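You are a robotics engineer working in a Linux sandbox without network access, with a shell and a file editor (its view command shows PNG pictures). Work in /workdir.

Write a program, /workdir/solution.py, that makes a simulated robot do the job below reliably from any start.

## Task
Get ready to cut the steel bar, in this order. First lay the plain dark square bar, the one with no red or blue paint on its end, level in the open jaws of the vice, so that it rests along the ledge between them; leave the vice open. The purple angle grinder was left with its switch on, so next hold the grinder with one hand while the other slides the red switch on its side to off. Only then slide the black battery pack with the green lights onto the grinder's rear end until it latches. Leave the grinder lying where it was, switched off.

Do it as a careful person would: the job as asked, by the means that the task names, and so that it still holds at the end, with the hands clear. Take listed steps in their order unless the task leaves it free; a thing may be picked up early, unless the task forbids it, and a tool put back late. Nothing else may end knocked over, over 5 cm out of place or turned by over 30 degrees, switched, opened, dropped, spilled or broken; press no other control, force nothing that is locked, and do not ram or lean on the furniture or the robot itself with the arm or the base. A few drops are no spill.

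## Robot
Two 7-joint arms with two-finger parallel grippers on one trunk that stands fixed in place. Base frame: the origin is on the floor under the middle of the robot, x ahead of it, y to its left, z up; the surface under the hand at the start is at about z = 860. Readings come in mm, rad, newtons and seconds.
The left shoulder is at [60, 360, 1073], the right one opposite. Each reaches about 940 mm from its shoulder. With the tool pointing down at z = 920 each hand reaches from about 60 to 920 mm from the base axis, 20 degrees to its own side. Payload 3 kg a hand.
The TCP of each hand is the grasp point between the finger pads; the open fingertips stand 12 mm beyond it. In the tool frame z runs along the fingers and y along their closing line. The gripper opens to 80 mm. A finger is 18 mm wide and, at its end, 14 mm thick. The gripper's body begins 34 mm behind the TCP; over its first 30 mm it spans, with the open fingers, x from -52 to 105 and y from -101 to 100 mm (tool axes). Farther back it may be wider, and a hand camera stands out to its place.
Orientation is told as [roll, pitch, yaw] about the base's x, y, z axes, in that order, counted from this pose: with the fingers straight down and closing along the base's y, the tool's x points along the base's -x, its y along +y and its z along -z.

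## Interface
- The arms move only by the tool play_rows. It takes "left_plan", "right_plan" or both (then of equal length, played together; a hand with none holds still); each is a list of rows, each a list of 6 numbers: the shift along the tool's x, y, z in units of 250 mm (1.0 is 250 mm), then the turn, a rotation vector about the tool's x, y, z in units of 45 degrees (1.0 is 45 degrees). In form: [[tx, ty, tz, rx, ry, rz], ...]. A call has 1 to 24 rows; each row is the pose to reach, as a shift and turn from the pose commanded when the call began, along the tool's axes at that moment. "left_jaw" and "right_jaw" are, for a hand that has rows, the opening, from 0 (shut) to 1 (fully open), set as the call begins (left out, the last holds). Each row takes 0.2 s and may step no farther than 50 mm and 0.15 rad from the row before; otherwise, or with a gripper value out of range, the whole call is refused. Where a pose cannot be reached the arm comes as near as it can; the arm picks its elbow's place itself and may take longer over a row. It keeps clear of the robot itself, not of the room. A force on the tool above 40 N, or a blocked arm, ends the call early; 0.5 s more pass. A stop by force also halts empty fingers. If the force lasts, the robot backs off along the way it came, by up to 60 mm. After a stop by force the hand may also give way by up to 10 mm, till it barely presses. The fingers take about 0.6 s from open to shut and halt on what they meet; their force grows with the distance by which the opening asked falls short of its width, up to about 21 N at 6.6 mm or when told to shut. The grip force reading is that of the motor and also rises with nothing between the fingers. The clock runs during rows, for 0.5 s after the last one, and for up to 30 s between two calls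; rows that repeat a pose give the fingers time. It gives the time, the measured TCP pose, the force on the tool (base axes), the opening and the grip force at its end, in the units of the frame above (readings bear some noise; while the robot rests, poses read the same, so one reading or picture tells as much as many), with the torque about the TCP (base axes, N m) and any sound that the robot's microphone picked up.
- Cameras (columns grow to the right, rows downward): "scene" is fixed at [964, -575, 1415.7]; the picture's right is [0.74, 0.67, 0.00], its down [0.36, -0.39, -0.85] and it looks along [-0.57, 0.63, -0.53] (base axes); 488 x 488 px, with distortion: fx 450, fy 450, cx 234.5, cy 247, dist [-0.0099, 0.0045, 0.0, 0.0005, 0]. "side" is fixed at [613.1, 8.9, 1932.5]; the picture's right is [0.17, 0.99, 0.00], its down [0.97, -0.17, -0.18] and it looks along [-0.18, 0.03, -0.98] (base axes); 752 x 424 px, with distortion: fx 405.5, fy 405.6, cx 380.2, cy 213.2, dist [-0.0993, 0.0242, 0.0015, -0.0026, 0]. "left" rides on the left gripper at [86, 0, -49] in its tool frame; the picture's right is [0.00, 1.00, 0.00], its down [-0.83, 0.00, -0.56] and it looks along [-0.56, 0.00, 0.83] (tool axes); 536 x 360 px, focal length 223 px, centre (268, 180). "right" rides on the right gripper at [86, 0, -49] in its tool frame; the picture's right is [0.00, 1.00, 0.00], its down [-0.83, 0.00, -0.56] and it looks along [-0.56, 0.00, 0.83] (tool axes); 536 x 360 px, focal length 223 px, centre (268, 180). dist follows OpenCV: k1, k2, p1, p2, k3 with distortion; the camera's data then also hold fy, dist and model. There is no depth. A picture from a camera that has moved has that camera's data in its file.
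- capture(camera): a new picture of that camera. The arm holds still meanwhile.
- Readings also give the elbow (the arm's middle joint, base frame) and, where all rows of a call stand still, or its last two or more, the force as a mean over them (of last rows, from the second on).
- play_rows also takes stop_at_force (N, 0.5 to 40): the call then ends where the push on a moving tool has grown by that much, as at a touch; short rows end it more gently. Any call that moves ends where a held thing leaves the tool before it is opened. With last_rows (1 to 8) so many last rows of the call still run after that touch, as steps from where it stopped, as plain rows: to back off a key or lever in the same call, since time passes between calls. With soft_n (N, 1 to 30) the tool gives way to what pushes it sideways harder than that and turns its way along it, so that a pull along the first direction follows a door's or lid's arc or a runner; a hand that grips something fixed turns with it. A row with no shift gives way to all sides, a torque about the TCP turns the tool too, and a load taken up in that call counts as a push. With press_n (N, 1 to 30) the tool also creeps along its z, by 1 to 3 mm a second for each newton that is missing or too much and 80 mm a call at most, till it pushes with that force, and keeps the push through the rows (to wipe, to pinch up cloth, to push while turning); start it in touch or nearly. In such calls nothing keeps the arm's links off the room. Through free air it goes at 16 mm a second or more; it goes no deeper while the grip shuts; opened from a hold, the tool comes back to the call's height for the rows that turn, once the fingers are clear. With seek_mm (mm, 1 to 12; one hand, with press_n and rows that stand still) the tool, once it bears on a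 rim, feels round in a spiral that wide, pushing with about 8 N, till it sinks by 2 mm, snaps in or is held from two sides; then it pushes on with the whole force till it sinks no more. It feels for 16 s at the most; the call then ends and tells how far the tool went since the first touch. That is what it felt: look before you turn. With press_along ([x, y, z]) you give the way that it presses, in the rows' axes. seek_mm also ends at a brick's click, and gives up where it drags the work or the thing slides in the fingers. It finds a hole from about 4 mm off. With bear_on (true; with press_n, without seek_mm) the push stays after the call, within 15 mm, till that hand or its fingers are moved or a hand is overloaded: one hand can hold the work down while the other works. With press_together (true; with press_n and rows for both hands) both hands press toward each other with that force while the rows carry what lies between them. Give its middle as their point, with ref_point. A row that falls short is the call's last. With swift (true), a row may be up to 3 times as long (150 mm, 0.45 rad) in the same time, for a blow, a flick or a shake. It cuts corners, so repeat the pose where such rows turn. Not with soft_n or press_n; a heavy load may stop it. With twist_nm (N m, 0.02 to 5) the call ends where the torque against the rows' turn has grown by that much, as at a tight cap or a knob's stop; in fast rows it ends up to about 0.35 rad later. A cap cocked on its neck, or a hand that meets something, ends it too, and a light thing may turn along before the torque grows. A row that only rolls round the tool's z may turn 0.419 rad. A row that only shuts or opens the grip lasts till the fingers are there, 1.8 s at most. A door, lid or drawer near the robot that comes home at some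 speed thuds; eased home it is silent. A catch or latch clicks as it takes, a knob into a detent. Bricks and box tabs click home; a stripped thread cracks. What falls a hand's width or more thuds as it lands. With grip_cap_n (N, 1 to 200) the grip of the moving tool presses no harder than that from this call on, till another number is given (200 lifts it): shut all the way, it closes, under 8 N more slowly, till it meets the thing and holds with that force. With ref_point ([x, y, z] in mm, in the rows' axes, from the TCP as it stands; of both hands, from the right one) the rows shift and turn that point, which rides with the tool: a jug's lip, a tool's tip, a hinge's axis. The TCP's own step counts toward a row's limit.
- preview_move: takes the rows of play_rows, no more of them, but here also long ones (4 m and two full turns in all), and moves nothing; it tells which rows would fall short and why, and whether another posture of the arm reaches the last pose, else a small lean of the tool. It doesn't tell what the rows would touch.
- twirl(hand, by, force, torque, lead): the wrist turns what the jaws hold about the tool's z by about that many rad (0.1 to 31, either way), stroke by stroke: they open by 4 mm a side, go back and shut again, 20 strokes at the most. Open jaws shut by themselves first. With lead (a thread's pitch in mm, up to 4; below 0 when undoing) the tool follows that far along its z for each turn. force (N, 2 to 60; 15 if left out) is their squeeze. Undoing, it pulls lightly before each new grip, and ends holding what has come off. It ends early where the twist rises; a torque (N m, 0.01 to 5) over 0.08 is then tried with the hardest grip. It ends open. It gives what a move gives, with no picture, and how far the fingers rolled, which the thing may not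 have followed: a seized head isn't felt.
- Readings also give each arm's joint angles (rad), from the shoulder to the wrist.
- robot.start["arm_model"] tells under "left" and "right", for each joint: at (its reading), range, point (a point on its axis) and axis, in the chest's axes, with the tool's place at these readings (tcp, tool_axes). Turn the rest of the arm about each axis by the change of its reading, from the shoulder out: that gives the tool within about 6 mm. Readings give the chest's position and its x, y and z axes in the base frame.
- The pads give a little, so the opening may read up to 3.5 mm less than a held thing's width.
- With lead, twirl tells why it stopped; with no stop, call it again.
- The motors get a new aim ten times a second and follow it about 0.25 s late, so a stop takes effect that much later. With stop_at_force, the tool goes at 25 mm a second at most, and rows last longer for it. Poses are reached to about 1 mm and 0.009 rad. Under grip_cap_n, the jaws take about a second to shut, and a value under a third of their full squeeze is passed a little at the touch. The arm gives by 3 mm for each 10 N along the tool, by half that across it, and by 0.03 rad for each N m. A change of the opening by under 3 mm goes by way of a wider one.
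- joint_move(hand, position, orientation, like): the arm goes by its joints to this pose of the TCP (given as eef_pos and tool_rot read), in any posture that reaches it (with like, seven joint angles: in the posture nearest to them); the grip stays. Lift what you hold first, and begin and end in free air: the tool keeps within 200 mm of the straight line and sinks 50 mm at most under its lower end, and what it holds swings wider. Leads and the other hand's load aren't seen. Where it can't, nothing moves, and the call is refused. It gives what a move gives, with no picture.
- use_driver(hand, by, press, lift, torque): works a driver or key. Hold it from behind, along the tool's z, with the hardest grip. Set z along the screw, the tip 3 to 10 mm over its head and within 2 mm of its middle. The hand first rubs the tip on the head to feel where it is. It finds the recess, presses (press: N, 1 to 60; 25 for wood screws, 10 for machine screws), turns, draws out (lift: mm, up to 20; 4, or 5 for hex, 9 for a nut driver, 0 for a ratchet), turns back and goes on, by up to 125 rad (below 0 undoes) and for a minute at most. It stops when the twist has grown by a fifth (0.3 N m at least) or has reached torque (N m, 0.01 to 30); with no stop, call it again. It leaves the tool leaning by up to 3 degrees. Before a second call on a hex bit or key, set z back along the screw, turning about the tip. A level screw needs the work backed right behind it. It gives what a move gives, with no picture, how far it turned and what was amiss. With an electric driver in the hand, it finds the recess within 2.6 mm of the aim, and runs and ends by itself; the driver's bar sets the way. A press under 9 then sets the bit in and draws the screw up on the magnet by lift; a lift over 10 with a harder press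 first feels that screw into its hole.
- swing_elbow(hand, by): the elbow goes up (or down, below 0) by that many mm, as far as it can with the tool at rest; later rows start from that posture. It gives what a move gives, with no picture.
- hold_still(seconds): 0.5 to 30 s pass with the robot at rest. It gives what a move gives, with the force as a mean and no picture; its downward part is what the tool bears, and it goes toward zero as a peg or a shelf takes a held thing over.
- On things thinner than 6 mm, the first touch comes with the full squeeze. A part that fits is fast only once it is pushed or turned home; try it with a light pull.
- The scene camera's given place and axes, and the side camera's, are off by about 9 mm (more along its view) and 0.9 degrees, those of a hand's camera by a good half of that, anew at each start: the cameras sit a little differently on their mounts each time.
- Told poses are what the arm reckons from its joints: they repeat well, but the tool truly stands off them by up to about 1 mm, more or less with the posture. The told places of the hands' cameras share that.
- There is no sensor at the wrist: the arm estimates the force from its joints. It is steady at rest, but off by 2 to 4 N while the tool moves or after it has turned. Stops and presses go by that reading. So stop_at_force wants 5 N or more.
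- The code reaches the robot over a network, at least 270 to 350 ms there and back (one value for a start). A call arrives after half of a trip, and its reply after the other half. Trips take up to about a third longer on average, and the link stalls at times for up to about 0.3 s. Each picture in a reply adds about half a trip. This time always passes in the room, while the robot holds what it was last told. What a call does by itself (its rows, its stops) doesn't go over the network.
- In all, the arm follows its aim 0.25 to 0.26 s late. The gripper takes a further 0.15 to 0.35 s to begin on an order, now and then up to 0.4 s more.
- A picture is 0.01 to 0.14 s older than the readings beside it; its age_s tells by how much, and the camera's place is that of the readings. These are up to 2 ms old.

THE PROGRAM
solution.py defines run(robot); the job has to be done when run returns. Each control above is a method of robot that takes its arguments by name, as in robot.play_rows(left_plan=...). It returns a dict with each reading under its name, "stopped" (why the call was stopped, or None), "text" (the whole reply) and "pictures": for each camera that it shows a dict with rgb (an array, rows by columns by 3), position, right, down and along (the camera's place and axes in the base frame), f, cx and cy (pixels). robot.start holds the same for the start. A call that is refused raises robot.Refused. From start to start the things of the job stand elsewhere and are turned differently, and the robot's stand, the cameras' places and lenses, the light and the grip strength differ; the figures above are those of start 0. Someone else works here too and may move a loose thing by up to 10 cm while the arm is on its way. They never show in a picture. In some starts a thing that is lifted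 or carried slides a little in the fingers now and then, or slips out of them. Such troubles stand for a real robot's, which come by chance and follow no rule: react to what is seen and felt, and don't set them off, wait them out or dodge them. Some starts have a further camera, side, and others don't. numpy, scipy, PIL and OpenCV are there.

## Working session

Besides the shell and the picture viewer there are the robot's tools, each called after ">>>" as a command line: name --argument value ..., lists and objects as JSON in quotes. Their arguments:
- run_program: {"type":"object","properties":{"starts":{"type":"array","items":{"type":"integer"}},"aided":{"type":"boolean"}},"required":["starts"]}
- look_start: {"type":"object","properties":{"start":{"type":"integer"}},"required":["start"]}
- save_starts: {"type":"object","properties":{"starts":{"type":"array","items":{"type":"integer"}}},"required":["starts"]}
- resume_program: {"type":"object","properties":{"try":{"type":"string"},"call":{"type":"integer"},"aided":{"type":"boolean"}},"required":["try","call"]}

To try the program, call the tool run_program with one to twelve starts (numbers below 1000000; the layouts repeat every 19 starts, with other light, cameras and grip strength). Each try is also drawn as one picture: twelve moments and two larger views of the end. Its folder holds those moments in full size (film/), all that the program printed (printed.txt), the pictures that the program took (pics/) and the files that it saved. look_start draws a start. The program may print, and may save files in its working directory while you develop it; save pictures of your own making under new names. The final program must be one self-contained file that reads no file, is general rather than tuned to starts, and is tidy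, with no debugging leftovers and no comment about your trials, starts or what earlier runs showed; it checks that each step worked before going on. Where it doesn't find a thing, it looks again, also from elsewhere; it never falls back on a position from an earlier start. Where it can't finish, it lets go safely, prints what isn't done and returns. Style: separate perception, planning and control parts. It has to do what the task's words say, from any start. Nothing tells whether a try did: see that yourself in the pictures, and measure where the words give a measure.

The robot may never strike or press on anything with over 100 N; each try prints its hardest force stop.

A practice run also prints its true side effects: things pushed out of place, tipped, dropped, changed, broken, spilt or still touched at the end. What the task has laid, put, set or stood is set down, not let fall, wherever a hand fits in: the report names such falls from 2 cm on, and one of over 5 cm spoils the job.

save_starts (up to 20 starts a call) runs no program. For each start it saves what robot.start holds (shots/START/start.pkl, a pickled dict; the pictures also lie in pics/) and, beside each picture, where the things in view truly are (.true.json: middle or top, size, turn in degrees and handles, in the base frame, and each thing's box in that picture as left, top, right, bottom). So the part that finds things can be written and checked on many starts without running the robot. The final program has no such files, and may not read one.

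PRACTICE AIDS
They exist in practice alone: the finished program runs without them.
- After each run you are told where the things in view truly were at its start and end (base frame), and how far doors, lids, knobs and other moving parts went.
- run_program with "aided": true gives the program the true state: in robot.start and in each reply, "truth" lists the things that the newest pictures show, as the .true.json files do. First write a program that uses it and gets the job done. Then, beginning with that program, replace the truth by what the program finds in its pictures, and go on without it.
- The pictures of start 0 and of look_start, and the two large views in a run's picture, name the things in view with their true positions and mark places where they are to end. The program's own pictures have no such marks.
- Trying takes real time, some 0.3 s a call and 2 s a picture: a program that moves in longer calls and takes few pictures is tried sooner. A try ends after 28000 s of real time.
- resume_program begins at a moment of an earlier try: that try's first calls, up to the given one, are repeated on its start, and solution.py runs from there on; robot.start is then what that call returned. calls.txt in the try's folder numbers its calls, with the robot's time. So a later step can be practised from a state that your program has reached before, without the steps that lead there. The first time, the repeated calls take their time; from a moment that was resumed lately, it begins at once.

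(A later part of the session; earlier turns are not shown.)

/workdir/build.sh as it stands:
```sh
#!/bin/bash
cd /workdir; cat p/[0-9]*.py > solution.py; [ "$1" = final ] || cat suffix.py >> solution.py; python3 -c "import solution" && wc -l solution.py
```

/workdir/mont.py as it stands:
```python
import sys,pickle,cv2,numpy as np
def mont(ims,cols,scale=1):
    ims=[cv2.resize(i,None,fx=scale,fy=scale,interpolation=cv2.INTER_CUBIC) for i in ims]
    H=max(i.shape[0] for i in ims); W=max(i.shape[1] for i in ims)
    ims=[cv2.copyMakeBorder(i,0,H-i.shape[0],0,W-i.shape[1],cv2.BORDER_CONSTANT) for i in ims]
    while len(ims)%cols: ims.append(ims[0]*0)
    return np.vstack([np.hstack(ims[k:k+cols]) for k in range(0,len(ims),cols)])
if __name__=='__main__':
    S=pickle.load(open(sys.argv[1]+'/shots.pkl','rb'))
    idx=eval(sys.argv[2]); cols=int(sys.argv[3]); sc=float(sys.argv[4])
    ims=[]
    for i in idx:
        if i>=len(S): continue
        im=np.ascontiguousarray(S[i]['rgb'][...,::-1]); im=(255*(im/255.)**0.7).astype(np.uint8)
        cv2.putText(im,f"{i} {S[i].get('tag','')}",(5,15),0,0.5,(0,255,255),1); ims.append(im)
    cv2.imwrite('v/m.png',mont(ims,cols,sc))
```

```bash
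cd /workdir; cat p/40_arm* p/45_plan*
```

```text
# ----------------------------------------------------------------------------------------------
# Planning
# ----------------------------------------------------------------------------------------------

class Arm:
    """Kinematics of one arm, for many postures at once. Joint angles are in rad."""

    REST = np.array([0, 0, 0, 1.9, 0, 1.4, -0.8])
    PULL = np.array([0.1, 0.05, 0.15, 0, 0.05, 0, 0])
    ROLLS = (-3.0, -0.8, 1.4)
    LINK_RADIUS = 70
    HAND = [(0, -45, -15, 30), (0, 45, -15, 30), (0, -70, -80, 55), (0, 0, -80, 50), (0, 70, -80, 55),
            (88, 0, -65, 30), (0, 0, -150, 55), (0, 0, -220, 55)]

    def __init__(self, start, side):
        model = start["arm_model"][side]
        chest = frame(start["chest position"], rigid(start["chest axes"]))
        self.side, self.zero = side, np.array(model["at"])
        self.low, self.high = np.array(model["range"]).T
        self.points = apply(chest, model["point"])
        self.axes = unit(np.array(model["axis"]) @ chest[:3, :3].T)
        self.tool = chest @ frame(model["tcp"], rigid(model["tool_axes"]))
        self.skews = np.array([np.cross(np.eye(3), axis) for axis in self.axes])

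    def forward(self, postures):
        """The tool's poses, and the points and axes of the joints."""
        angles = (np.atleast_2d(postures) - self.zero)[..., None, None]
        motion = np.tile(np.eye(4), (len(angles), 1, 1))
        points, axes = [], []
        for j, skew in enumerate(self.skews):
            rotation = motion[:, :3, :3]
            points.append(rotation @ self.points[j] + motion[:, :3, 3])
            axes.append(rotation @ self.axes[j])
            swing = np.sin(angles[:, j]) * skew + (1 - np.cos(angles[:, j])) * (skew @ skew)
            motion[:, :3, :3] = rotation + rotation @ swing
            motion[:, :3, 3] = points[-1] - motion[:, :3, :3] @ self.points[j]
        return motion @ self.tool, np.stack(points, 1), np.stack(axes, 1)

    def follow(self, poses, postures, rounds):
        """Postures for the poses near the given ones, and the ease of each: 0 to 1, or -1."""
        middle, half = (self.low + self.high) / 2, (self.high - self.low) / 2
        for k in range(rounds):
            now, points, axes = self.forward(postures)
            spin = Rotation.from_matrix(poses[:, :3, :3] @ now[:, :3, :3].transpose(0, 2, 1))
            error = np.c_[(poses - now)[:, :3, 3] / 300, spin.as_rotvec()]
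            rates = np.concatenate([np.cross(axes, now[:, None, :3, 3] - points) / 300, axes], 2)
            jacobian = rates.transpose(0, 2, 1)
            wish = (self.REST - postures) * self.PULL - 0.6 * ((postures - middle) / half) ** 7
            wish *= k < rounds - 6
            left = error[..., None] - jacobian @ wish[..., None]
            step = (rates @ np.linalg.solve(jacobian @ rates + 2e-3 * np.eye(6), left))[..., 0] + wish
            step *= np.minimum(1, 0.4 / (abs(step).max(1, keepdims=True) + 1e-9))
            postures = np.clip(postures + step, self.low + 0.02, self.high - 0.02)
        margin = np.minimum(postures - self.low, self.high - postures).min(1)
        ease = np.minimum(np.minimum(margin / 0.5, (postures[:, 3] - 0.6) / 0.4), 1)
        reached = (np.linalg.norm(error, axis=1) < 0.003) & (ease > 0.15)
        return postures, np.where(reached, ease, -1.0)

    def solve(self, chains):
        """For each chain of poses: the postures that lead through it most easily, and their ease."""
        count, chains = len(chains), np.repeat(chains, len(self.ROLLS), 0)
        postures = np.tile(self.REST, (len(chains), 1))
        postures[:, 6] = np.resize(self.ROLLS, len(chains))
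        steps, ease = [], 1
        for poses in chains.transpose(1, 0, 2, 3):
            postures, ease_here = self.follow(poses, postures, rounds=16 if steps else 40)
            steps.append(postures)
            ease = np.minimum(ease, ease_here)
        merit = ease - 0.01 * abs(postures - self.REST).sum(1)
        best = merit.reshape(count, -1).argmax(1) + len(self.ROLLS) * np.arange(count)
        return np.stack(steps, 1)[best], ease[best]

    def legs(self, start, goal):
        """The ends of legs on the joints' straight way, on each of which the tool goes nearly straight."""
        places = self.forward(np.linspace(start, goal, 9))[0][:, :3, 3]
        stray = np.linalg.norm(places - np.linspace(places[0], places[-1], 9), axis=1).max()
        if stray < 140 and places[:, 2].min() > places[[0, -1], 2].min() - 35:
            return [goal]
        return self.legs(start, (start + goal) / 2) + self.legs((start + goal) / 2, goal)

    def balls(self, postures, load=()):
        """Balls (x, y, z, radius) that cover the links, and such as cover the hand and its load."""
        tools, points, _ = self.forward(postures)
        joints = np.concatenate([points[:, :1] - (0, 0, 300), points[:, [0, 2, 3, 4]]], 1)
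        links = np.concatenate(np.linspace(joints[:, :-1], joints[:, 1:], 6), 1)
        hand = np.array([*self.HAND, *[(*point, 8) for point in load]], float)
        centres = hand[:, :3] @ tools[:, :3, :3].transpose(0, 2, 1) + tools[:, None, :3, 3]
        return np.insert(links, 3, self.LINK_RADIUS, 2), np.insert(centres, 3, hand[:, 3], 2)


def back(tool, distance):
    return tool @ shift(z=-distance)


def steep(tool):
    return tool[2, 2] < -0.4


def hand_at(tool, opening):
    return [Thing(PALM, tool), Thing(fingers(round(opening)), tool)]


def gap(firsts, seconds, least=30):
    """The distance between two groups of things, as far as it is under the least."""
    for pair in product(firsts, seconds):
        for one, other in (pair, pair[::-1]):
            points = apply(inverse(other.pose) @ one.pose, one.shape.rim)
            near = points[np.linalg.norm(points - other.shape.middle, axis=1) < other.shape.radius + least]
            least = other.shape.distance(near).min(initial=least) if len(near) else least
    return least


def ball_gap(firsts, seconds):
    distances = np.linalg.norm(firsts[..., None, :3] - seconds[..., None, :, :3], axis=-1)
    return (distances - firsts[..., None, 3] - seconds[..., None, :, 3]).min((-2, -1))


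def sight(target, yaw, lean, distance):
    """The tool's pose at which its camera looks at the target, leaning so much from straight down."""
    slant = np.degrees(np.arccos(CAMERA[2, 2]))
    aim = turn("zy", yaw, slant - lean) @ DOWN @ frame(rotation=CAMERA[:3, :3])
    return frame(target) @ aim @ shift(z=-distance) @ inverse(CAMERA)


def cheapest(options, surcharge):
    """Of the options, which are (cost, ...), the cheapest once the surcharge is added, or None."""
    best, lowest = None, np.inf
    for option in sorted(options, key=lambda option: option[0]):
        if option[0] >= lowest:
            break
        total = option[0] + surcharge(*option[1:])
        if total < lowest:
            best, lowest = option[1:], total
    return best


def tightness(room, wanted=15, needed=6):
    """The surcharge for having this much room."""
    return np.inf if room < needed else 1.5 * max(0, wanted - room) / (wanted - needed)


Grasp = namedtuple("Grasp", "tool width opening")


def bar_grasps(offsets=(64, 52, 76, 40)):
    """Grasps near an end of the bar, as the fingers have to stay outside the jaws; with their costs."""
    for end, offset, tilt, flip in product((0, 180), offsets, (0, 10, -10, 20, -20), (0, 180)):
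        dip = FINGER_REACH * np.cos(np.radians(tilt)) + FINGER_WIDTH / 2 * abs(np.sin(np.radians(tilt)))
        tool = turn("z", end) @ shift(offset, 0, dip + 1 - BAR_WIDTH / 2) @ turn("yz", tilt, flip) @ DOWN
        yield abs(offset - 64) / 25 + abs(tilt) / 22 + flip / 900, Grasp(tool, BAR_WIDTH, 36)


def pack_grasps():
    """Grasps across the top of the pack, which leave its plate and its release tab free."""
    for lean, flip in [*product((0, 15, -15, 30, 45, 55), [0]), *product((0, -15, -30), [180])]:
        tool = shift(-3, 0, 30.5) @ turn("yz", -lean, 180 + flip) @ DOWN @ shift(z=-abs(lean) / 10)
        yield abs(lean) / 60 + flip / 200, Grasp(tool, PACK_SIZE[1], FULL_OPENING)


def edge_grasps():
    """Grasps by which a fallen pack is moved or turned onto its next face, clear of its tab."""
    aims = [(45, 30), (55, 30), (65, 30), (135, 30), (90, 30), (90, 12), (45, 22), (135, 22)]
    for axis, (rank, (slant, depth)), way, flip in product("xy", enumerate(aims), (1, -1), (0, 180)):
        aim = shift(z=28 * np.cos(np.radians(slant)) * (axis == "y")) @ turn(axis, way * slant) @ DOWN
        tool = aim @ shift(z=PACK.bottom(inverse(aim)) + depth) @ turn("z", flip + 90 * (axis == "x"))
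        width = PACK_SIZE["xy".index(axis)]
        yield rank / 8, Grasp(tool, width, min(width + 16, FULL_OPENING))


def grinder_grasps():
    """Grasps that lean away from the switch: across the foot either way, or round the side handle."""
    for lean, flip in [*product((45, 55, 30, 15), [0]), *product((45, 55), [180])]:
        tool = shift(FOOT_MIDDLE + 1, 0, FOOT_TOP - 9) @ turn("yz", -lean, flip) @ DOWN
        yield flip / 400, Grasp(tool, FOOT_WIDTH, FULL_OPENING)
    for lean, flip in [*product((45, 60, 72), [90]), *product((45, 55), [-90])]:
        tool = shift(FOOT_MIDDLE, lean / 4, FOOT_TOP - 6) @ turn("xz", -lean, flip) @ DOWN
        yield 0.6 - flip / 500, Grasp(tool, FOOT_DEPTH, 40)
    for out, flip in product((20, 40), (90, -90)):
        tool = shift(0, HANDLE_GRIP, AXIS_LEVEL) @ turn("yxz", 28, out, flip) @ DOWN @ shift(z=-3)
        yield 0.8, Grasp(tool, HANDLE_WIDTH, 56)


def switch_pushes():
    """Poses of the shut hand about the corner of a fingertip that works the switch."""
    corner = shift(-FINGER_WIDTH / 2, -FINGER_THICKNESS, FINGER_REACH)
    slants = ((28, 25, 12), (20, 25, 12), (36, 25, 12), (28, 25, 30), (36, 15, 12), (28, 15, 12),
              (12, 25, 12), (28, 35, 0), (20, 35, 0))
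    for (rank, (out, lean, twist)), flip in product(enumerate(slants), (0, 180)):
        tool = turn("xyz", out, -lean, 180 + twist) @ DOWN @ inverse(corner) @ turn("z", flip)
        yield rank / 40 + flip / 400, tool


class Planner:
    """Chooses hands, grasps and ways that are within reach and clear of things."""

    HOVER, NEAR, OPEN_SPACE = 145, 60, 65
    HEADROOM, CARRY, BACK_WALL = 125, 153, 130
    SWITCH_WAY = ((RIDGE + 7, -60, 160), (RIDGE + 7, -44, AXIS_LEVEL + 2),
                  (RIDGE + 7, SWITCH_SIDE, AXIS_LEVEL + 2), (RIDGE - 14, SWITCH_SIDE, AXIS_LEVEL + 2))
    SURVEY = ((600, 400, 70, 10), (560, 130, 45, 35), (600, 330, 0, 35), (430, 330, 0, 0),
              (450, 40, -60, 0), (700, 200, -80, 10), (520, 300, -100, 40), (720, 380, -170, 0),
              (500, 200, -175, 35))

    def __init__(self, scene, start):
        self.scene, self.arms = scene, {side: Arm(start, side) for side in SIDES}
        self.failures = []

    def blame(self, side, tool):
        """The surcharge for a grasp like those that have failed."""
        return sum(0.5 for failed_side, failed in self.failures
                   if failed_side == side and max(difference(failed, tool)) < 20)

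    @staticmethod
    def parking(side):
        return shift(330, SIDES[side] * 620, 1250) @ DOWN

    def survey(self, side):
        sign = SIDES[side]
        return [sight((x, sign * y, self.scene.bench), sign * yaw, lean, 410) for x, y, yaw, lean in self.SURVEY]

    def views(self, place):
        """The nearer hand, and poses from which it sees the place from several sides."""
        side = "left" if place[1] > 0 else "right"
        poses = np.array([sight((*place[:2], self.scene.bench), yaw, lean, 370)
                          for yaw in range(0, 360, 72) for lean in (15, 35)])
        ease = self.arms[side].solve(poses[:, None])[1].reshape(-1, 2)
        return side, [poses[2 * k + pair.argmax()] for k, pair in enumerate(ease) if pair.max() > 0]

    def carried(self, name, pose):
        return SHAPES[name].resting(pose, self.scene.bench + self.CARRY)

    def hover(self, tool, distance=HOVER):
        """The tool drawn back, and raised if need be until the whole hand is above the things."""
        tool = back(tool, distance)
        low = min(apply(pose, shape.rim)[:, 2].min() for shape, pose in hand_at(tool, FULL_OPENING))
        return above(tool, max(0, self.scene.bench + self.HEADROOM + 10 - low))

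    def stations(self, name, pose, tool):
        """The tool's poses round a thing that it grasps: at a distance, on it, and lifting it."""
        lifted = pose if name == "grinder" else self.carried(name, pose)
        return [self.hover(pose @ tool), pose @ tool, lifted @ tool]

    def room(self, tools, opening, things):
        """The hand's least distance from the things, and its palm's from the bench."""
        low = min(apply(tool, PALM.rim)[:, 2].min() for tool in tools) - self.scene.bench
        return min(low, gap([part for tool in tools for part in hand_at(tool, opening)], things))

    def room_to_grasp(self, name, pose, grasp):
        tool = pose @ grasp.tool
        near = back(tool, self.NEAR)
        tools = [tool, *line(tool, near, 30, 1), *line(near, self.hover(tool), 45, 1)]
        if gap([Thing(PALM, grasp.tool)], [Thing(SHAPES[name], np.eye(4))]) < 2:
            return 0
        return self.room(tools, grasp.opening, self.scene.things(name))

    def way_out(self, side, name, pose, grasp, open_space=None):
        """The thing's poses on a free way up, which may first have to slide it out from under another.

        Where open space is asked for, the way stays on the bench and ends so far from other things.
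        """
        others, top = self.scene.things(name), self.carried(name, pose)

        def room(poses, least):
            return min(gap([Thing(SHAPES[name], pose) for pose in poses], others, least),
                       self.room([pose @ grasp.tool for pose in poses], grasp.width, others))

        start = above(pose, 2 if open_space else 5)
        needed = min(room([start], 8), 8) - 1
        for x, y in sorted(product((0, 30, -30, 60, -60, 100, -100), repeat=2), key=lambda xy: np.hypot(*xy)):
            aside = shift(*turn("z", heading(pose))[:3, :2] @ (x, y))
            way = [start, aside @ start, aside @ (start if open_space else top)]
            if open_space and gap([Thing(SHAPES[name], way[1])], others, open_space) < open_space:
                continue
            if (room(line(*way[:2], 10, 1), 8) >= needed and room(line(*way[1:], 12, 1), 12) >= min(needed + 3, 10)
                    and self.arms[side].solve([np.array(way) @ grasp.tool])[1][0] > 0.25):
                return way
        return None

    def bar_goals(self, tool):
        """Poses of the bar along the ledge, as central as the fingers allow."""
        end = np.sign(tool[0, 3])
        tips = apply(tool, [(x * FINGER_WIDTH / 2, 0, FINGER_REACH) for x in (-1, 1)])
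        spare = max(0, JAW_END + 5 - (end * tips[:, 0]).min())
        ledge = self.scene.poses["vice"] @ shift(GAP_MIDDLE, 0, LEDGE_TOP + BAR_WIDTH / 2)
        return [ledge @ turn("z", yaw) @ shift(end * spare) for yaw in (90, -90)]

    def pack_goals(self, _tool):
        return [self.scene.poses["grinder"] @ PACK_HOME]

    def transfer(self, name, grasps, goals, needed=6):
        """The hand and the grasp with which to take the thing to one of its goals, and which that is."""
        pose, options = self.scene.poses[name], []
        moves = [(cost, grasp, k, goal) for cost, grasp in grasps for k, goal in enumerate(goals(grasp.tool))
                 if steep(pose @ grasp.tool) and steep(goal @ grasp.tool)]
        if not moves:
            return None
        for side, arm in self.arms.items():
            fetch = arm.solve([self.stations(name, pose, grasp.tool) for _, grasp, _, _ in moves])[1]
            place = arm.solve([self.stations(name, goal, grasp.tool)[::-1] for _, grasp, _, goal in moves])[1]
            options += [(cost - ease + self.blame(side, pose @ grasp.tool), side, grasp, k, goal)
                        for (cost, grasp, k, goal), ease in zip(moves, np.minimum(fetch, place)) if ease > 0]

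        def surcharge(side, grasp, _k, goal):
            cost = tightness(self.room_to_grasp(name, pose, grasp), needed=needed)
            if cost == np.inf or self.room_to_grasp(name, goal, grasp) < 2:
                return np.inf
            return cost if self.way_out(side, name, pose, grasp) else np.inf

        best = cheapest(options, surcharge)
        return best and best[:3]

    def handy(self, pack, grasps):
        """Whether the pack would be free at this pose, and easy to take by one of the grasps."""
        if gap([Thing(PACK, pack)], self.scene.things("pack")) < 10:
            return False
        chains = [self.stations("pack", pack, grasp.tool) for grasp in grasps
                  if steep(pack @ grasp.tool) and self.room_to_grasp("pack", pack, grasp) > 12]
        return bool(chains) and any(arm.solve(chains)[1].max() > 0.4 for arm in self.arms.values())

    def open_places(self, count):
        """The places farthest from things on that part of the bench which the job's things have taken up."""
        known = np.array([*self.scene.first_seen.values(), self.pack_goals(None)[0][:3, 3]])
        xs, ys = np.linspace(known.min(0), known.max(0), 9).T[:2]
        places = np.array(list(product(xs, ys)))
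        rims = np.vstack([apply(pose, shape.rim)[:, :2] for shape, pose in self.scene.things("pack")])
        room = np.linalg.norm(places[:, None] - rims, axis=2).min(1)
        strain = abs(np.hypot(*places.T) - 600)
        return places[np.argsort(0.3 * strain - np.minimum(room, 160))[:count]]

    def righting(self):
        """The hand, grasp and goal that stand the fallen pack up, or lay it where that can be done next."""
        pose = self.scene.poses["pack"]
        places = [pose[:2, 3], self.scene.first_seen["pack"][:2], *self.open_places(4)]
        free = [(cost, grasp) for cost, grasp in edge_grasps()
                if steep(pose @ grasp.tool) and self.room_to_grasp("pack", pose, grasp) > 2]
        upward = [grasp for cost, grasp in edge_grasps() if cost == 0 and steep(grasp.tool)]
        faces = [(np.eye(4), [next(pack_grasps())[1]])]
        faces += [(turn(axis, angle), upward) for axis in "xy" for angle in (90, -90)]
        for face, sequels in faces:
            grasps = [(cost, grasp) for cost, grasp in free if steep(face @ grasp.tool)]
            for place in places if grasps else ():
                goals = [shift(*place) @ PACK.resting(turn("z", yaw) @ face, self.scene.bench)
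                         for yaw in range(0, 360, 45)]
                goals = [goal for goal in goals if self.handy(goal, sequels)]
                if plan := self.transfer("pack", grasps, lambda _tool: goals, needed=2):
                    return *plan[:2], goals[plan[2]]
        return None

    def dragging(self):
        """The hand and the grasp with which to drag the bar into the open."""
        pose, grasps, options = self.scene.poses["bar"], list(bar_grasps((0, 40, 64, 85, 100))), []
        for side, arm in self.arms.items():
            eases = arm.solve([self.stations("bar", pose, grasp.tool)[:2] for _, grasp in grasps])[1]
            options += [(cost / 3 - ease + self.blame(side, pose @ grasp.tool), side, grasp)
                        for (cost, grasp), ease in zip(grasps, eases) if ease > 0]

        def surcharge(side, grasp):
            cost = tightness(self.room_to_grasp("bar", pose, grasp), needed=2)
            return cost if cost < np.inf and self.way_out(side, "bar", pose, grasp, self.OPEN_SPACE) else np.inf

        return cheapest(options, surcharge)

    def switch_way(self, push):
        return [self.scene.poses["grinder"] @ shift(*corner) @ push for corner in self.SWITCH_WAY]

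    def switching(self):
        """The hand that holds the grinder, its grasp, and how the other hand pushes the switch."""
        grinder, holds, pushes = self.scene.poses["grinder"], list(grinder_grasps()), list(switch_pushes())
        options = []
        for side, other in (tuple(SIDES), tuple(SIDES)[::-1]):
            held = self.arms[side].solve([self.stations("grinder", grinder, grasp.tool) for _, grasp in holds])
            pushed = self.arms[other].solve([self.switch_way(push) for _, push in pushes])
            for (hold, postures, ease), (push, path, push_ease) in product(zip(holds, *held), zip(pushes, *pushed)):
                if min(ease, push_ease) > 0:
                    blame = self.blame(side, grinder @ hold[1].tool) + self.blame(other, grinder @ push[1])
                    cost = hold[0] + push[0] - (ease + push_ease) / 2 + blame
                    options.append((cost, side, hold[1], push[1], other, postures[1], path))

        def surcharge(side, grasp, push, other, posture, path):
            links, hand = self.arms[side].balls(posture)
            other_links, other_hand = self.arms[other].balls(path)
            apart = min(ball_gap(np.hstack([links, hand]), other_links).min(), ball_gap(links, other_hand).min())
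            if apart < 10:
                return np.inf
            way = self.switch_way(push)
            tools = [way[0], *line(way[0], way[1], 45, 1), way[-1]]
            holder = hand_at(grinder @ grasp.tool, grasp.opening)
            room = min(self.room(tools, 0, [*holder, *self.scene.things("grinder")]),
                       self.room_to_grasp("grinder", grinder, grasp))
            return tightness(room, 25) + tightness(apart, 60, 10)

        best = cheapest(options, surcharge)
        return best and best[:3]

    def route(self, side, start, goal, load, other_posture):
        """The postures on a way to the goal that keeps hand and load clear of things and the other arm."""
        arm, middle = self.arms[side], (start + goal) / 2
        other = next(self.arms[name] for name in SIDES if name != side)
        detours = middle + np.random.default_rng(0).normal(0, 0.35, (80, 7))
        vias = np.vstack([middle, np.clip(detours, arm.low + 0.3, arm.high - 0.3)])
        paths = np.vstack([np.linspace(start, vias, 12), np.linspace(vias, goal, 12)])
        links, hand = arm.balls(paths.reshape(-1, 7), load)
        room = np.min([(hand[..., 2] - hand[..., 3]).min(1) - self.scene.bench - self.HEADROOM,
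                       (hand[..., 0] - hand[..., 3]).min(1) - self.BACK_WALL,
                       ball_gap(np.hstack([links, hand]), np.hstack(other.balls(other_posture))) - 50], 0)
        room = room.reshape(paths.shape[:2])
        enough = min(room[0, 0] - 5, room[-1, 0] - 5, 0)
        best = np.argmax(np.minimum(room.min(0), enough) - 5 * np.linalg.norm(vias - middle, axis=1))
        return arm.legs(start, vias[best]) + arm.legs(vias[best], goal) if best else arm.legs(start, goal)
```

```bash
cd /workdir; cat p/50_hand* p/60_job*
```

```text
# ----------------------------------------------------------------------------------------------
# Control
# ----------------------------------------------------------------------------------------------

Load = namedtuple("Load", "name grasp spot")


class Hand:
    """Moves one arm and its gripper, and keeps their latest readings."""

    MAX_ROWS, SHIFT_UNIT, TURN_UNIT = 24, 250, np.pi / 4

    def __init__(self, robot, side):
        self.robot, self.side, self.eye = robot, side, Eye()
        self.pose, self.load, self.heard, self.squeezing = None, None, "", False
        self.read(robot.start)

    def read(self, reply):
        """Takes in a reply, and tells whether its call ran to the end."""
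        position, angles, self.posture, self.opening, self.force = (
            np.array(reply[f"{self.side}_{key}"])
            for key in ("eef_pos", "tool_rot", "joint angles", "grip_width", "contact_force"))
        self.last_pose = self.pose
        self.pose = frame(position, Rotation.from_euler("xyz", angles).as_matrix()) @ DOWN
        self.heard += reply.get("heard") or ""
        if self.load and not self.spans(self.load.grasp.width):
            raise Retry(f"the {self.load.name} slipped out of the fingers")
        return not reply["stopped"]

    def spans(self, width):
        return abs(self.opening - width) < 3.5

    def look(self):
        picture = self.robot.capture(camera=self.side)["pictures"][self.side]
        return self.eye.take(picture, self.pose, float(self.opening))

    @property
    def load_pose(self):
        return self.pose @ inverse(self.load.grasp.tool)

    def carried(self):
        """The thing in the hand, as a list of one or none."""
        return [Thing(SHAPES[self.load.name], self.load_pose)] if self.load else []

    def body(self):
        return hand_at(self.pose, float(self.opening)) + self.carried()

    def swing(self, pose, posture):
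        """Goes through free air, by the joints."""
        angles = Rotation.from_matrix((pose @ DOWN)[:3, :3]).as_euler("xyz")
        try:
            reply = self.robot.joint_move(hand=self.side, position=pose[:3, 3].tolist(),
                                          orientation=angles.tolist(), like=posture.tolist())
        except self.robot.Refused as refusal:
            raise Retry(f"the {self.side} arm finds no way: {refusal}") from None
        if not self.read(reply):
            raise Retry(f"the {self.side} arm was stopped on its way")

    def play(self, rows, **options):
        return self.read(self.robot.play_rows(**{f"{self.side}_plan": rows}, **options))

    def glide(self, *poses, step=25, guard=None):
        """Goes along straight lines, ending early at the guard's force; tells whether it arrived."""
        path = [pose for ends in zip((self.pose, *poses), poses) for pose in line(*ends, step, 4)]
        options = {"stop_at_force": guard} if guard else {}
        for first in range(0, len(path), self.MAX_ROWS):
            moves = inverse(self.pose) @ np.array(path[first:first + self.MAX_ROWS])
            spins = Rotation.from_matrix(moves[:, :3, :3]).as_rotvec()
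            if not self.play(np.c_[moves[:, :3, 3] / self.SHIFT_UNIT, spins / self.TURN_UNIT].tolist(), **options):
                return False
        return difference(self.pose, poses[-1])[0] < 5

    def move(self, *poses, step=25, guard=None):
        """A glide that has to arrive."""
        if not self.glide(*poses, step=step, guard=guard):
            raise Retry(f"the {self.side} hand did not get through")

    def settle(self, pose):
        """Takes out the small error that a longer move has left."""
        for _ in range(2):
            if max(difference(self.pose, pose)) > 0.4:
                self.glide(pose, pose)

    def set_jaw(self, opening):
        self.play([[0] * 6] * 3, **{f"{self.side}_jaw": opening / FULL_OPENING})
        self.squeezing = self.opening > opening + 5


# ----------------------------------------------------------------------------------------------
# The job
# ----------------------------------------------------------------------------------------------

class Job:
    """The steps of the job. Each one checks its result, and raises Retry if it has not worked."""

    ATTEMPTS = 6

    def __init__(self, robot):
        self.scene = Scene()
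        self.planner = Planner(self.scene, robot.start)
        self.hands = {side: Hand(robot, side) for side in SIDES}
        self.trying, self.dropped = [], set()

    # Getting about

    def other(self, hand):
        return next(other for other in self.hands.values() if other is not hand)

    def go(self, hand, *poses):
        """Takes the hand to the first pose, in a posture that leads on through the others."""
        arm = self.planner.arms[hand.side]
        postures, ease = arm.solve([poses])
        if ease[0] < 0:
            raise Retry(f"the {hand.side} arm does not reach")
        load = [point for shape, pose in hand.carried()
                for point in apply(inverse(hand.pose) @ pose, shape.rim[::len(shape.rim) // 30])]
        *vias, goal = self.planner.route(hand.side, hand.posture, postures[0, 0], load, self.other(hand).posture)
        for via in vias:
            hand.swing(arm.forward(via)[0][0], via)
        hand.swing(poses[0], goal)

    def park(self, hand):
        if difference(hand.pose, self.planner.parking(hand.side))[0] > 20:
            self.go(hand, self.planner.parking(hand.side))

    def use(self, side):
        """That side's hand, once the other one is out of its way."""
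        self.park(self.other(self.hands[side]))
        return self.hands[side]

    def rise(self, hand):
        """Backs the hand away from the things on the bench."""
        if difference(hand.pose, self.planner.hover(hand.pose, 0))[0] > 5:
            near = back(hand.pose, self.planner.NEAR)
            hand.glide(near, self.planner.hover(near, 0), step=15)

    # Finding things

    def survey(self):
        """Looks over the bench with both cameras, calibrates them, and finds the things."""
        shots, points = [], []
        for side in SIDES:
            hand = self.use(side)
            for shot in self.tour(hand, self.planner.survey(side)):
                hand.eye.learn(shot)
                shots.append(shot)
            points.append(hand.eye.calibrate(shots[-1].focal))
        self.scene.map_bench(shots, np.vstack(points))

    def tour(self, hand, poses):
        """Shots from those of the poses that the hand gets to."""
        for pose in poses:
            try:
                self.go(hand, pose)
            except Retry:
                continue
            yield hand.look()

    def circle(self, place):
        """Shots of a place from all round."""
        side, poses = self.planner.views(place)
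        yield from self.tour(self.use(side), poses)

    def find(self, name):
        """Makes sure that the thing's place is known: looks round where it last was, then everywhere."""
        if name in self.scene.poses:
            return
        place = self.scene.last_seen.get(name)
        shots = [] if place is None else list(self.circle(place))
        if not (shots and self.scene.locate(name, shots, place)):
            for side in SIDES:
                shots += self.tour(self.use(side), self.planner.survey(side))
            if not self.scene.locate(name, shots):
                raise GiveUp(f"the {name} is nowhere to be seen")
        found = self.scene.poses[name][:3, 3]
        if place is None or np.hypot(*(found - place)[:2]) > 80:
            self.scene.locate(name, list(self.circle(found)) or shots, found)

    def watch(self, hand, name, shot):
        """Measures the thing's pose anew, and tells whether it is about where it was."""
        before, hiding = self.scene.poses[name], hand.carried() + self.other(hand).body()
        if self.scene.track(name, shot, hiding):
            distance, angle = difference(before, self.scene.poses[name])
            return distance < 10 and angle < 5
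        self.scene.forget(name, before)
        raise Retry(f"the {name} is not where it was")

    # Handling things

    def grip(self, hand, name, grasp):
        """Closes in on the thing, looking again on the way, and shuts the fingers on it."""
        self.go(hand, *self.planner.stations(name, self.scene.poses[name], grasp.tool))
        if not hand.spans(grasp.opening):
            hand.set_jaw(grasp.opening)
        for distance in (self.planner.NEAR, 0):
            if not self.watch(hand, name, hand.look()):
                raise Retry(f"the {name} has moved")
            tool = self.scene.poses[name] @ grasp.tool
            if not distance:
                self.trying.append((hand.side, tool))
                hand.settle(back(tool, self.planner.NEAR))
            hand.glide(back(tool, distance), step=10, guard=9)
            if difference(hand.pose, back(tool, distance))[0] > 4:
                raise Retry(f"something was in the way to the {name}")
        hand.set_jaw(0)
        if not hand.spans(grasp.width):
            hand.set_jaw(grasp.opening)
            raise Retry(f"the fingers missed the {name}")

    def seize(self, side, name, grasp):
        """Grips the thing as a load; gives the hand."""
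        hand = self.use(side)
        self.grip(hand, name, grasp)
        pose = self.scene.poses[name]
        self.scene.forget(name, pose)
        hand.load, hand.heard = Load(name, grasp._replace(tool=inverse(pose) @ hand.pose), pose), ""
        return hand

    def lift(self, hand, open_space=None):
        """Takes the load along its way out."""
        name, grasp, spot = hand.load
        way = self.planner.way_out(hand.side, name, spot, grasp, open_space)
        if not way:
            raise Retry(f"there is no way out for the {name}")
        hand.load = hand.load._replace(spot=above(way[-1], spot[2, 3] - way[-1][2, 3]))
        hand.move(*[pose @ grasp.tool for pose in way], step=10)
        self.inspect_load(hand, hand.look())

    def inspect_load(self, hand, shot):
        """Measures how the thing now sits between the fingers."""
        name, grasp, _ = hand.load
        tool = in_hand(name, grasp.tool, shot, self.scene.things())
        if tool is not None:
            hand.load = hand.load._replace(grasp=grasp._replace(tool=tool))

    def bring(self, hand, goal):
        """Carries the load to above the goal."""
        self.go(hand, *self.planner.stations(hand.load.name, goal, hand.load.grasp.tool)[::-1])

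    def lower(self, hand, goal):
        """Lowers the load until it bears on something; gives its height over the goal then."""
        tool = goal @ hand.load.grasp.tool
        height = hand.pose[2, 3] - tool[2, 3]
        if height < 16 or hand.glide(above(tool, height), above(tool, 16), step=10, guard=9):
            hand.glide(above(tool, -3), step=1.5, guard=6)
        return hand.pose[2, 3] - tool[2, 3]

    def release(self, hand):
        """Lets go of the load and backs off; gives the pose at which it was left."""
        load, pose = hand.load, hand.load_pose
        hand.load = None
        self.scene.forget(load.name, pose)
        hand.set_jaw(load.grasp.opening)
        self.rise(hand)
        return pose

    def set_down(self, hand, goal):
        """Carries the load to the goal and leaves it there."""
        self.bring(hand, goal)
        self.inspect_load(hand, hand.look())
        self.lower(hand, goal)
        self.release(hand)

    def let_down(self, hand):
        """Leaves the load on what is right below it."""
        self.lower(hand, SHAPES[hand.load.name].resting(hand.load_pose, self.scene.bench))
        self.release(hand)

    def put_back(self, hand):
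        """Leaves the load where it is, if it is hardly lifted, or else on the spot from which it came."""
        name, grasp, spot = hand.load
        if hand.load_pose[2, 3] - spot[2, 3] < 10:
            self.let_down(hand)
        else:
            hand.glide(self.planner.carried(name, hand.load_pose) @ grasp.tool, step=10)
            self.set_down(hand, spot)

    def recover(self):
        """Sets down what is held, and takes both hands up."""
        for hand, set_down in product(self.hands.values(), (self.put_back, self.put_back, self.let_down)):
            if hand.load and hand.spans(hand.load.grasp.width):
                try:
                    set_down(hand)
                except Retry as trouble:
                    print(f"While putting things back: {trouble}.")
            if hand.load and not hand.spans(hand.load.grasp.width):
                self.scene.forget(hand.load.name, (hand.last_pose + hand.pose) / 2)
                self.dropped.add(hand.load.name)
                hand.load = None
        for hand in sorted(self.hands.values(), key=lambda hand: hand.opening):
            if hand.squeezing:
                hand.set_jaw(min(hand.opening + 24, FULL_OPENING))
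            self.rise(hand)

    def persist(self, step):
        for _ in range(self.ATTEMPTS):
            self.trying = []
            try:
                return step()
            except Retry as trouble:
                print(f"Trying again: {trouble}.")
                self.planner.failures += self.trying
                self.recover()
        raise GiveUp("too many attempts went wrong")

    # The steps

    def lay_bar(self):
        self.find("vice")
        self.find("bar")
        if self.scene.on_ledge(self.scene.poses["bar"]):
            return
        plan = self.planner.transfer("bar", bar_grasps(), self.planner.bar_goals)
        if not plan and (drag := self.planner.dragging()):
            hand = self.seize(drag[0], "bar", drag[1])
            self.lift(hand, self.planner.OPEN_SPACE)
            self.let_down(hand)
            self.find("bar")
            plan = self.planner.transfer("bar", bar_grasps(), self.planner.bar_goals)
        if not plan:
            raise GiveUp("neither hand can take the bar to the vice")
        side, grasp, choice = plan
        hand = self.seize(side, "bar", grasp)
        self.lift(hand)
        self.bring(hand, self.planner.bar_goals(hand.load.grasp.tool)[choice])
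        for _ in range(3):
            shot = hand.look()
            self.inspect_load(hand, shot)
            self.scene.track("vice", shot, hand.carried())
            goal = self.planner.bar_goals(hand.load.grasp.tool)[choice]
            if self.lower(hand, goal) < 5:
                break
            hand.move(self.planner.carried("bar", goal) @ hand.load.grasp.tool, step=10)
        else:
            raise Retry("the bar does not go down between the jaws")
        pose = self.release(hand)
        hand.set_jaw(FULL_OPENING)
        if not self.scene.shows_bar_laid(hand.look(), pose):
            raise Retry("the bar is not seen on the ledge")

    def switch_off(self):
        self.find("grinder")
        plan = self.planner.switching()
        if not plan:
            raise GiveUp("the hands cannot both get at the grinder")
        side, grasp, push = plan
        holder = self.use(side)
        pusher = self.other(holder)
        self.grip(holder, "grinder", grasp)
        pusher.set_jaw(0)
        self.trying.append((pusher.side, self.scene.poses["grinder"] @ push))
        self.go(pusher, *self.planner.switch_way(push))
        for depth in (0, 1.5, 3, None):
            shot = pusher.look()
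            self.watch(pusher, "grinder", shot)
            place = switch_place(self.scene.poses["grinder"], shot, holder.body())
            if "click" in pusher.heard if place is None else place < (SWITCH_ON + 2 * SWITCH_OFF) / 3:
                break
            if depth is None or not holder.spans(grasp.width):
                raise Retry("the switch did not go to off")
            self.push_switch(pusher, push, depth)
        self.park(pusher)
        holder.set_jaw(grasp.opening)
        self.rise(holder)

    def push_switch(self, hand, push, depth):
        over, beside, start, end = self.planner.switch_way(push)
        inward = shift(*depth * self.scene.poses["grinder"][:3, 1])
        hand.move(beside, step=10, guard=9)
        hand.settle(beside)
        hand.glide(inward @ start, step=1.5, guard=6)
        hand.glide(end @ inverse(start) @ hand.pose, step=1.5, guard=10)
        hand.glide(beside, step=5)
        hand.move(over, step=15)

    def stand_pack_up(self):
        """Turns the pack, if it has fallen over, from face to face until it is upright."""
        for _ in range(4):
            self.find("pack")
            if self.scene.poses["pack"][2, 2] > 0.97:
                return
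            plan = self.planner.righting()
            if not plan:
                raise GiveUp("neither hand can stand the fallen pack up")
            side, grasp, goal = plan
            hand = self.seize(side, "pack", grasp)
            self.lift(hand)
            self.set_down(hand, goal)
        raise Retry("the pack does not stay upright")

    def fit_pack(self):
        self.find("grinder")
        self.stand_pack_up()
        plan = self.planner.transfer("pack", pack_grasps(), self.planner.pack_goals)
        if not plan:
            raise GiveUp("neither hand can take the pack to the grinder")
        hand = self.seize(plan[0], "pack", plan[1])
        if self.scene.at_home(hand.load_pose):
            latched = self.latch(hand)
        else:
            self.lift(hand)
            latched = False
        if not (latched or any(self.offer_pack(hand) for _ in range(4))):
            raise Retry("the pack does not latch")
        pose = self.release(hand)
        if not any(map(self.scene.shows_pack_fitted, chain([hand.look()], self.circle(pose[:3, 3])))):
            raise GiveUp("the pack has latched, but is not seen on the grinder")

    def offer_pack(self, hand):
        """Takes the pack over the rails and, if the grinder is still there, tries to slide it on."""
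        home, = self.planner.pack_goals(None)
        tool = hand.load.grasp.tool
        self.bring(hand, home)
        hand.move(self.planner.carried("pack", home) @ shift(-30 if tool[0, 0] > 0 else 140) @ tool)
        shot = hand.look()
        self.inspect_load(hand, shot)
        if not self.watch(hand, "grinder", shot):
            return False
        self.slide_down(hand)
        return self.latch(hand)

    def slide_down(self, hand):
        """Feels for the opening of the rails, and slides the pack down between them as far as it goes."""
        home, = self.planner.pack_goals(None)
        entry, behind = RAIL_TOP - PACK_HOME[2, 3] - PLATE_END, 1.5
        height = entry + FOOT_TOP - RAIL_TOP + 6

        def tool(x, y, z):
            return home @ shift(x, y, z) @ hand.load.grasp.tool

        hand.move(tool(-behind, 0, height + 25), step=15)
        for aside in (0, 1.5, -1.5, 3, -3):
            hand.glide(tool(-behind, aside, height), step=5, guard=9)
            hand.settle(tool(-behind, aside, height))
            if hand.glide(tool(-behind, aside, entry - 8), step=2, guard=6):
                hand.glide(tool(0, aside, 10), step=5, guard=9)
                hand.glide(tool(0, aside, -7), step=1.5, guard=10)
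            height = hand.load_pose[2, 3] - home[2, 3]
            if height < entry - 8:
                return
            behind += 2 * (height > entry + 5)
            height += 5
            hand.glide(above(hand.pose, 5), step=2)

    def latch(self, hand):
        """Presses the pack home and tells whether it has latched; if it has not, lifts it off."""
        pose, tool = hand.load_pose, hand.load.grasp.tool
        if "snap" not in hand.heard and self.scene.at_home(pose):
            hand.glide(pose @ shift(5) @ tool, step=1, guard=6)
            hand.glide(above(hand.pose, -7), step=1, guard=12)
        if "snap" in hand.heard or self.holds_fast(hand):
            return True
        hand.move(self.planner.carried("pack", pose) @ shift(-1.5) @ tool, step=5)
        return False

    @staticmethod
    def holds_fast(hand):
        """Tries the pack with a light pull, and sets it back if the grinder comes along."""
        seat = hand.pose
        hand.glide(above(seat, 8), step=2)
        if "snap" not in hand.heard and -hand.force[2] < PACK_WEIGHT + 5:
            return False
        hand.glide(seat, step=2)
        return True

    def review(self):
        """Makes sure that a falling pack has not knocked the bar out of the vice."""
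        if "pack" in self.dropped:
            self.scene.forget("bar", self.scene.poses.get("bar", self.scene.poses["vice"]))
            self.lay_bar()


def run(robot):
    job = Job(robot)
    steps = {"the bar is not laid in the vice": job.lay_bar,
             "the grinder is not switched off": job.switch_off,
             "the battery pack is not on the grinder": job.fit_pack,
             "the last check is not made": job.review}
    try:
        job.persist(job.survey)
        for missing, step in list(steps.items()):
            job.persist(step)
            del steps[missing]
    except (GiveUp, robot.Refused) as trouble:
        print(f"Giving up: {trouble}.")
        job.recover()
    print(f"Not done: {'; '.join(steps)}." if steps else "Done.")
```

```bash
cd /workdir; cat suffix.py; cat ed.py; cat s.sh; cat dev.py; ls; ls runs | tail -20
```

```text
# ---- DEV ----
import pickle as _pk, time as _tm, traceback as _tb
_L=[]; _T={}; _SH=[]; _S={'t':0}
np.set_printoptions(suppress=True,precision=1,linewidth=200)
def _log(*a): _L.append('%6.1f '%_S['t']+' '.join(str(x) for x in a))
def _true(name):
    try:
        if name=='bar': t=_T['square steel bar']; return frame(t['centre'])@turn('z',t['yaw'])
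        if name=='vice': t=_T['vice ledge']; return frame(t['top'])@shift(z=-85)@turn('z',t['yaw']-90)
        if name=='pack': t=_T['battery pack']; return frame(t['centre'])@shift(z=0.5)@turn('z',t['yaw'])
        if name=='grinder': t=_T['angle grinder']; return frame(t['centre'])@turn('z',t['yaw'])@shift(129.7,42.2,-48)
    except KeyError: return None
def _err(name,p):
    t=_true(name)
    if t is None or p is None: return ''
    d=inverse(t)@p; s=180 if name=='bar' else 360
    return 'err %s'%np.r_[d[:3,3],(heading(d)+s/2)%s-s/2]
def _d(p): return np.r_[p[:3,3],np.degrees(Rotation.from_matrix((p@DOWN)[:3,:3]).as_euler('xyz'))]
class _Proxy:
    def __init__(s,r): s.r=r; s.start=r.start; s.Refused=r.Refused; s.n=0; s.note(r.start)
    def note(s,r):
        _S['t']=r.get('time_s') or _S['t']
        for t in r.get('truth') or []:
            o=_T.get(t['name'])
            if o and 'centre' in t and t['name'] in('square steel bar','battery pack','angle grinder') and np.linalg.norm(np.subtract(t['centre'],o['centre']))>2.5 or t.get('tilt'): _log('   TRUTH',{k:v for k,v in t.items() if k in('name','centre','yaw','tilt')})
            if o and t['name']=='grinder switch' and abs(t['now']-o['now'])>.3: _log('   TRUTH switch',t['now'])
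            _T[t['name']]=t
    def __getattr__(s,k):
        def f(**a):
            s.n+=1
            try: r=getattr(s.r,k)(**a)
            except s.Refused as e: _log(s.n,k,'REFUSED',e); raise
            s.note(r)
            if k=='capture': _log(s.n,'capture',a['camera'],'#%d'%len(_SH)); return r
            h=a.get('hand') or ('left' if 'left_plan' in a else 'right')
            p=frame(r[h+'_eef_pos'],Rotation.from_euler('xyz',r[h+'_tool_rot']).as_matrix())@DOWN
            ex=''
            if k=='joint_move': ex='dq %.2f'%abs(np.array(r[h+'_joint angles'])-a['like']).max()
            else: ex='n%d g%s'%(len(a[h+'_plan']),a.get('stop_at_force','-'))+(' jaw %.2f'%a[h+'_jaw'] if h+'_jaw' in a else '')
            _log(s.n,k[:4],h[0],_d(p),'F',np.array(r[h+'_contact_force']),'w',r[h+'_grip_width'],ex,(r['stopped'] or '')[:150],r.get('heard') or '')
            return r
        return f
def _wrap(cls,name,after):
    old=getattr(cls,name) if cls else globals()[name]
    def f(*a,**k):
        t=_tm.process_time(); r=old(*a,**k); m=after(r,*a,**k)
        if m is not None: _log('  ',name,*m,'(%.1fs)'%(_tm.process_time()-t))
        return r
    setattr(cls,name,staticmethod(f) if isinstance(cls.__dict__[name],staticmethod) else f) if cls else globals().__setitem__(name,f)
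_Q=[]
def _look(r,h): _SH.append(dict(rgb=h._pic['rgb'],pic={k:v for k,v in h._pic.items() if k!='rgb'},side=h.side,opening=float(h.opening),pose=h.pose,load=h.load and (h.load.name,h.load.grasp.tool),poses=dict(_S['job'].scene.poses),bench=_S['job'].scene.bench,truth=dict(_T),other=(_S['job'].other(h).pose,float(_S['job'].other(h).opening))))
_take=Eye.take
def _tk(self,picture,*a):
    for h in _S['job'].hands.values():
        if h.eye is self: h._pic=picture
    return _take(self,picture,*a)
Eye.take=_tk
_wrap(Hand,'look',_look)
_wrap(Scene,'fit',lambda r,*a,**k:_Q.append(round(float(r.quality),2)))
def _pick(r,sc,name,*a,**k):
    q=sorted(_Q,reverse=True)[:4]; _Q.clear(); p=sc.poses.get(name)
    return name,r,q,p is not None and _d(p@DOWN),_err(name,p)
_wrap(Scene,'pick',_pick); _wrap(Scene,'track',_pick)
_wrap(Scene,'map_bench',lambda r,sc,*a:('bench %.1f'%sc.bench,))
_wrap(Scene,'shows_bar_laid',lambda r,sc,*a:(r,r and _d(inverse(sc.poses['vice'])@sc.poses['bar']@DOWN),_err('bar',sc.poses.get('bar'))))
_wrap(Scene,'on_ledge',lambda r,*a:(r,) if r else None)
_wrap(Planner,'righting',lambda r,*a:(r and (r[0],_d(r[1].tool),_d(r[2]@DOWN)),))
_wrap(Scene,'shows_pack_fitted',lambda r,sc,*a:(r,_d(inverse(sc.poses['grinder']@PACK_HOME)@sc.poses['pack']@DOWN)))
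_wrap(None,'in_hand',lambda r,name,g,shot,*a:(name,None if r is None else _d(inverse(g)@r@DOWN),'' if r is None else _err(name,shot.tool@inverse(r))))
_wrap(None,'switch_place',lambda r,*a:(r,))
_wrap(Planner,'transfer',lambda r,pl,name,*a:(name,r and (r[0],_d(r[1].tool),r[2])))
_wrap(Planner,'dragging',lambda r,*a:(r and (r[0],_d(r[1].tool)),))
_wrap(Planner,'switching',lambda r,*a:(r and (r[0],r[1].width,_d(r[1].tool),_d(r[2])),))
_init=Job.__init__
def _ini(self,robot): _S['job']=self; _init(self,robot)
Job.__init__=_ini
_print=print
def print(*a): _log('PRINT',*a); _print(*[str(x)[:90] for x in a])
_run=run
def run(robot):
    try: _run(_Proxy(robot))
    except Exception: _log(_tb.format_exc()); _print('EXC',_tb.format_exc()[-300:])
    open('log.txt','w').write('\n'.join(_L)+'\n')
    _pk.dump(dict(shots=_SH,eyes={k:(h.eye.correction,h.eye.offset) for k,h in _S['job'].hands.items()}),open('shots.pkl','wb'))
def sub(f,a,b):
    import glob
    f=glob.glob(f'/workdir/p/{f}*')[0] if f[0].isdigit() else f
    s=open(f).read(); assert s.count(a)==1,(f,a,s.count(a)); open(f,'w').write(s.replace(a,b))
def between(f,a,b,new):
    import glob
    f=glob.glob(f'/workdir/p/{f}*')[0] if f[0].isdigit() else f
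    s=open(f).read(); assert s.count(a)==1,(f,a,s.count(a)); i=s.index(a); j=s.index(b,i+1) if b else len(s); open(f,'w').write(s[:i]+new+s[j:])
#!/bin/bash
# summary of a run: s.sh 015
for d in $(ls -d /workdir/runs/$1_start* | sort -t t -k3 -V); do echo "== $(basename $d) $(tail -1 $d/log.txt | cut -c1-100)"; grep -E "PRINT|REFUSED|Traceback|False|None \(|left the tool|blocked|40 N" $d/log.txt | grep -v "PRINT Done" | cut -c1-${2:-150} | head -${3:-8}; done
import pickle,time,sys,glob,os
exec(''.join(open(f).read() for f in sorted(glob.glob('/workdir/p/[0-9]*.py'))))
from mont import mont
np.set_printoptions(suppress=True,precision=2,linewidth=170)
def toolof(r,h): return frame(r[h+'_eef_pos'],Rotation.from_euler('xyz',r[h+'_tool_rot']).as_matrix())@DOWN
def load9(n):
    cache=f'/workdir/v/c9_{n}.pkl'
    S=pickle.load(open(f'/workdir/runs/009_start{n}/shots.pkl','rb')); st=pickle.load(open(f'/workdir/shots/{n}/start.pkl','rb'))
    eyes={h:Eye() for h in SIDES}; shots=[]; T={}
    for h in SIDES: eyes[h].take(st['pictures'][h],toolof(st,h),80)
    for r in S:
        h=r['side']; s=Shot(eyes[h],r['pictures'][h],80); s.tag=r['tag']; s.side=h; shots.append(s)
        for t in r['truth']: T[t['name']]=t
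    if os.path.exists(cache): C=pickle.load(open(cache,'rb'))
    else:
        C={}
        for h in SIDES:
            for s in shots:
                if s.side==h and s.tag=='survey': eyes[h].learn(s)
            pts=eyes[h].calibrate(222.9); C[h]=eyes[h].correction
            print(n,h,len(pts),'bench %.2f'%commonest(pts[:,2],2),C[h][:3,3],np.degrees(Rotation.from_matrix(C[h][:3,:3]).as_rotvec()))
        pickle.dump(C,open(cache,'wb'))
    for h in SIDES: eyes[h].correction=C[h]
    return shots,true_poses(T)
def true_poses(T):
    P={}
    if 'square steel bar' in T: t=T['square steel bar']; P['bar']=frame(t['centre'])@turn('z',t['yaw'])
    if 'vice ledge' in T: t=T['vice ledge']; P['vice']=frame(t['top'])@shift(z=-85)@turn('z',t['yaw']-90)
    if 'battery pack' in T: t=T['battery pack']; P['pack']=frame(t['centre'])@shift(z=0.5)@turn('z',t['yaw'])
    if 'angle grinder' in T: t=T['angle grinder']; P['grinder']=frame(t['centre'])@turn('z',t['yaw'])@shift(129.7,42.2,-48)
    return P
SH=dict(bar=BAR,vice=VICE,pack=PACK,grinder=GRINDER)
def draw(shot,things,sc=3,crop=True,others=(),gam=0.6):
    im=np.uint8(255*np.clip(shot.rgb[...,::-1]/255,0,1)**gam); im=cv2.resize(im,None,fx=sc,fy=sc,interpolation=cv2.INTER_CUBIC); A=[]
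    for shape,pose in things:
        p,n,i,o=shape.outline(apply(inverse(pose),shot.pose[:3,3])); p=apply(pose,p); s=shot.shows(p,others)
        px=(shot.project(p[s])+.5)*sc-.5; A.append(px)
        for q,t in zip(px,i[s]): cv2.circle(im,tuple(np.int32(np.rint(q))),1,dict(dark=(0,255,255),purple=(0,255,0),green=(0,0,255)).get(t,(255,128,0)),-1)
    A=np.vstack(A)
    if crop and len(A):
        lo=np.maximum(A.min(0)-30,0).astype(int); hi=(A.max(0)+30).astype(int); im=im[lo[1]:hi[1],lo[0]:hi[0]]
    return im
def err(a,b,sym=360):
    d=inverse(b)@a; return np.r_[d[:3,3],(heading(d)+sym/2)%sym-sym/2]

import ast,re
def layout(n):
    txt=open('tbl.txt').read().split('== ')[n+1].split('\n')[1:]
    T={}
    for l in txt:
        if '{' in l: k=l[:l.index('{')].strip(); T[k]=ast.literal_eval(l[l.index('{'):])
    return true_poses(T)
def desc(t): return np.r_[t[:3,3],Rotation.from_matrix((t@DOWN)[:3,:3]).as_euler('XYZ',degrees=True)].round()

def loadrun(d):
    D=pickle.load(open(glob.glob(f'/workdir/runs/{d}')[0]+'/shots.pkl','rb')); eyes={h:Eye() for h in SIDES}; out=[]
    for h in SIDES: eyes[h].correction,eyes[h].offset=D['eyes'][h]
    for r in D['shots']:
        s=Shot(eyes[r['side']],dict(r['pic'],rgb=r['rgb']),r['opening']); s.r=r; s.true=true_poses(r['truth']); out.append(s)
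    return out
def scene_of(s):
    sc=Scene(); sc.poses=dict(s.r['poses']); sc.bench=s.r['bench']; return sc
ba0.py
build.sh
dev.py
ed.py
mont.py
orth.py
p
pics
runs
s.sh
shots
solution.py
src
srch.py
srch2.py
start0
suffix.py
t1.py
t10.py
t11.py
t12.py
t13.py
t14.py
t15.py
t16.py
t17.py
t18.py
t19.py
t2.py
t20.py
t21.py
t22.py
t3.py
t4.py
t5.py
t6.py
t7.py
t8.py
t9.py
tbl.py
tbl.txt
tune.py
v
015_start5
015_start7
015_start8
015_start9
016_start7
017_start7
018_start12
018_start14
018_start15
018_start16
018_start17
018_start18
018_start19
018_start20
018_start21
018_start22
018_start23
018_start24
019_start14
019_start9
```

```bash
cd /workdir; ./build.sh final; awk 'length>120' solution.py | wc -l; awk 'length>100' solution.py | wc -l
```

```text
1596 solution.py
0
70
```

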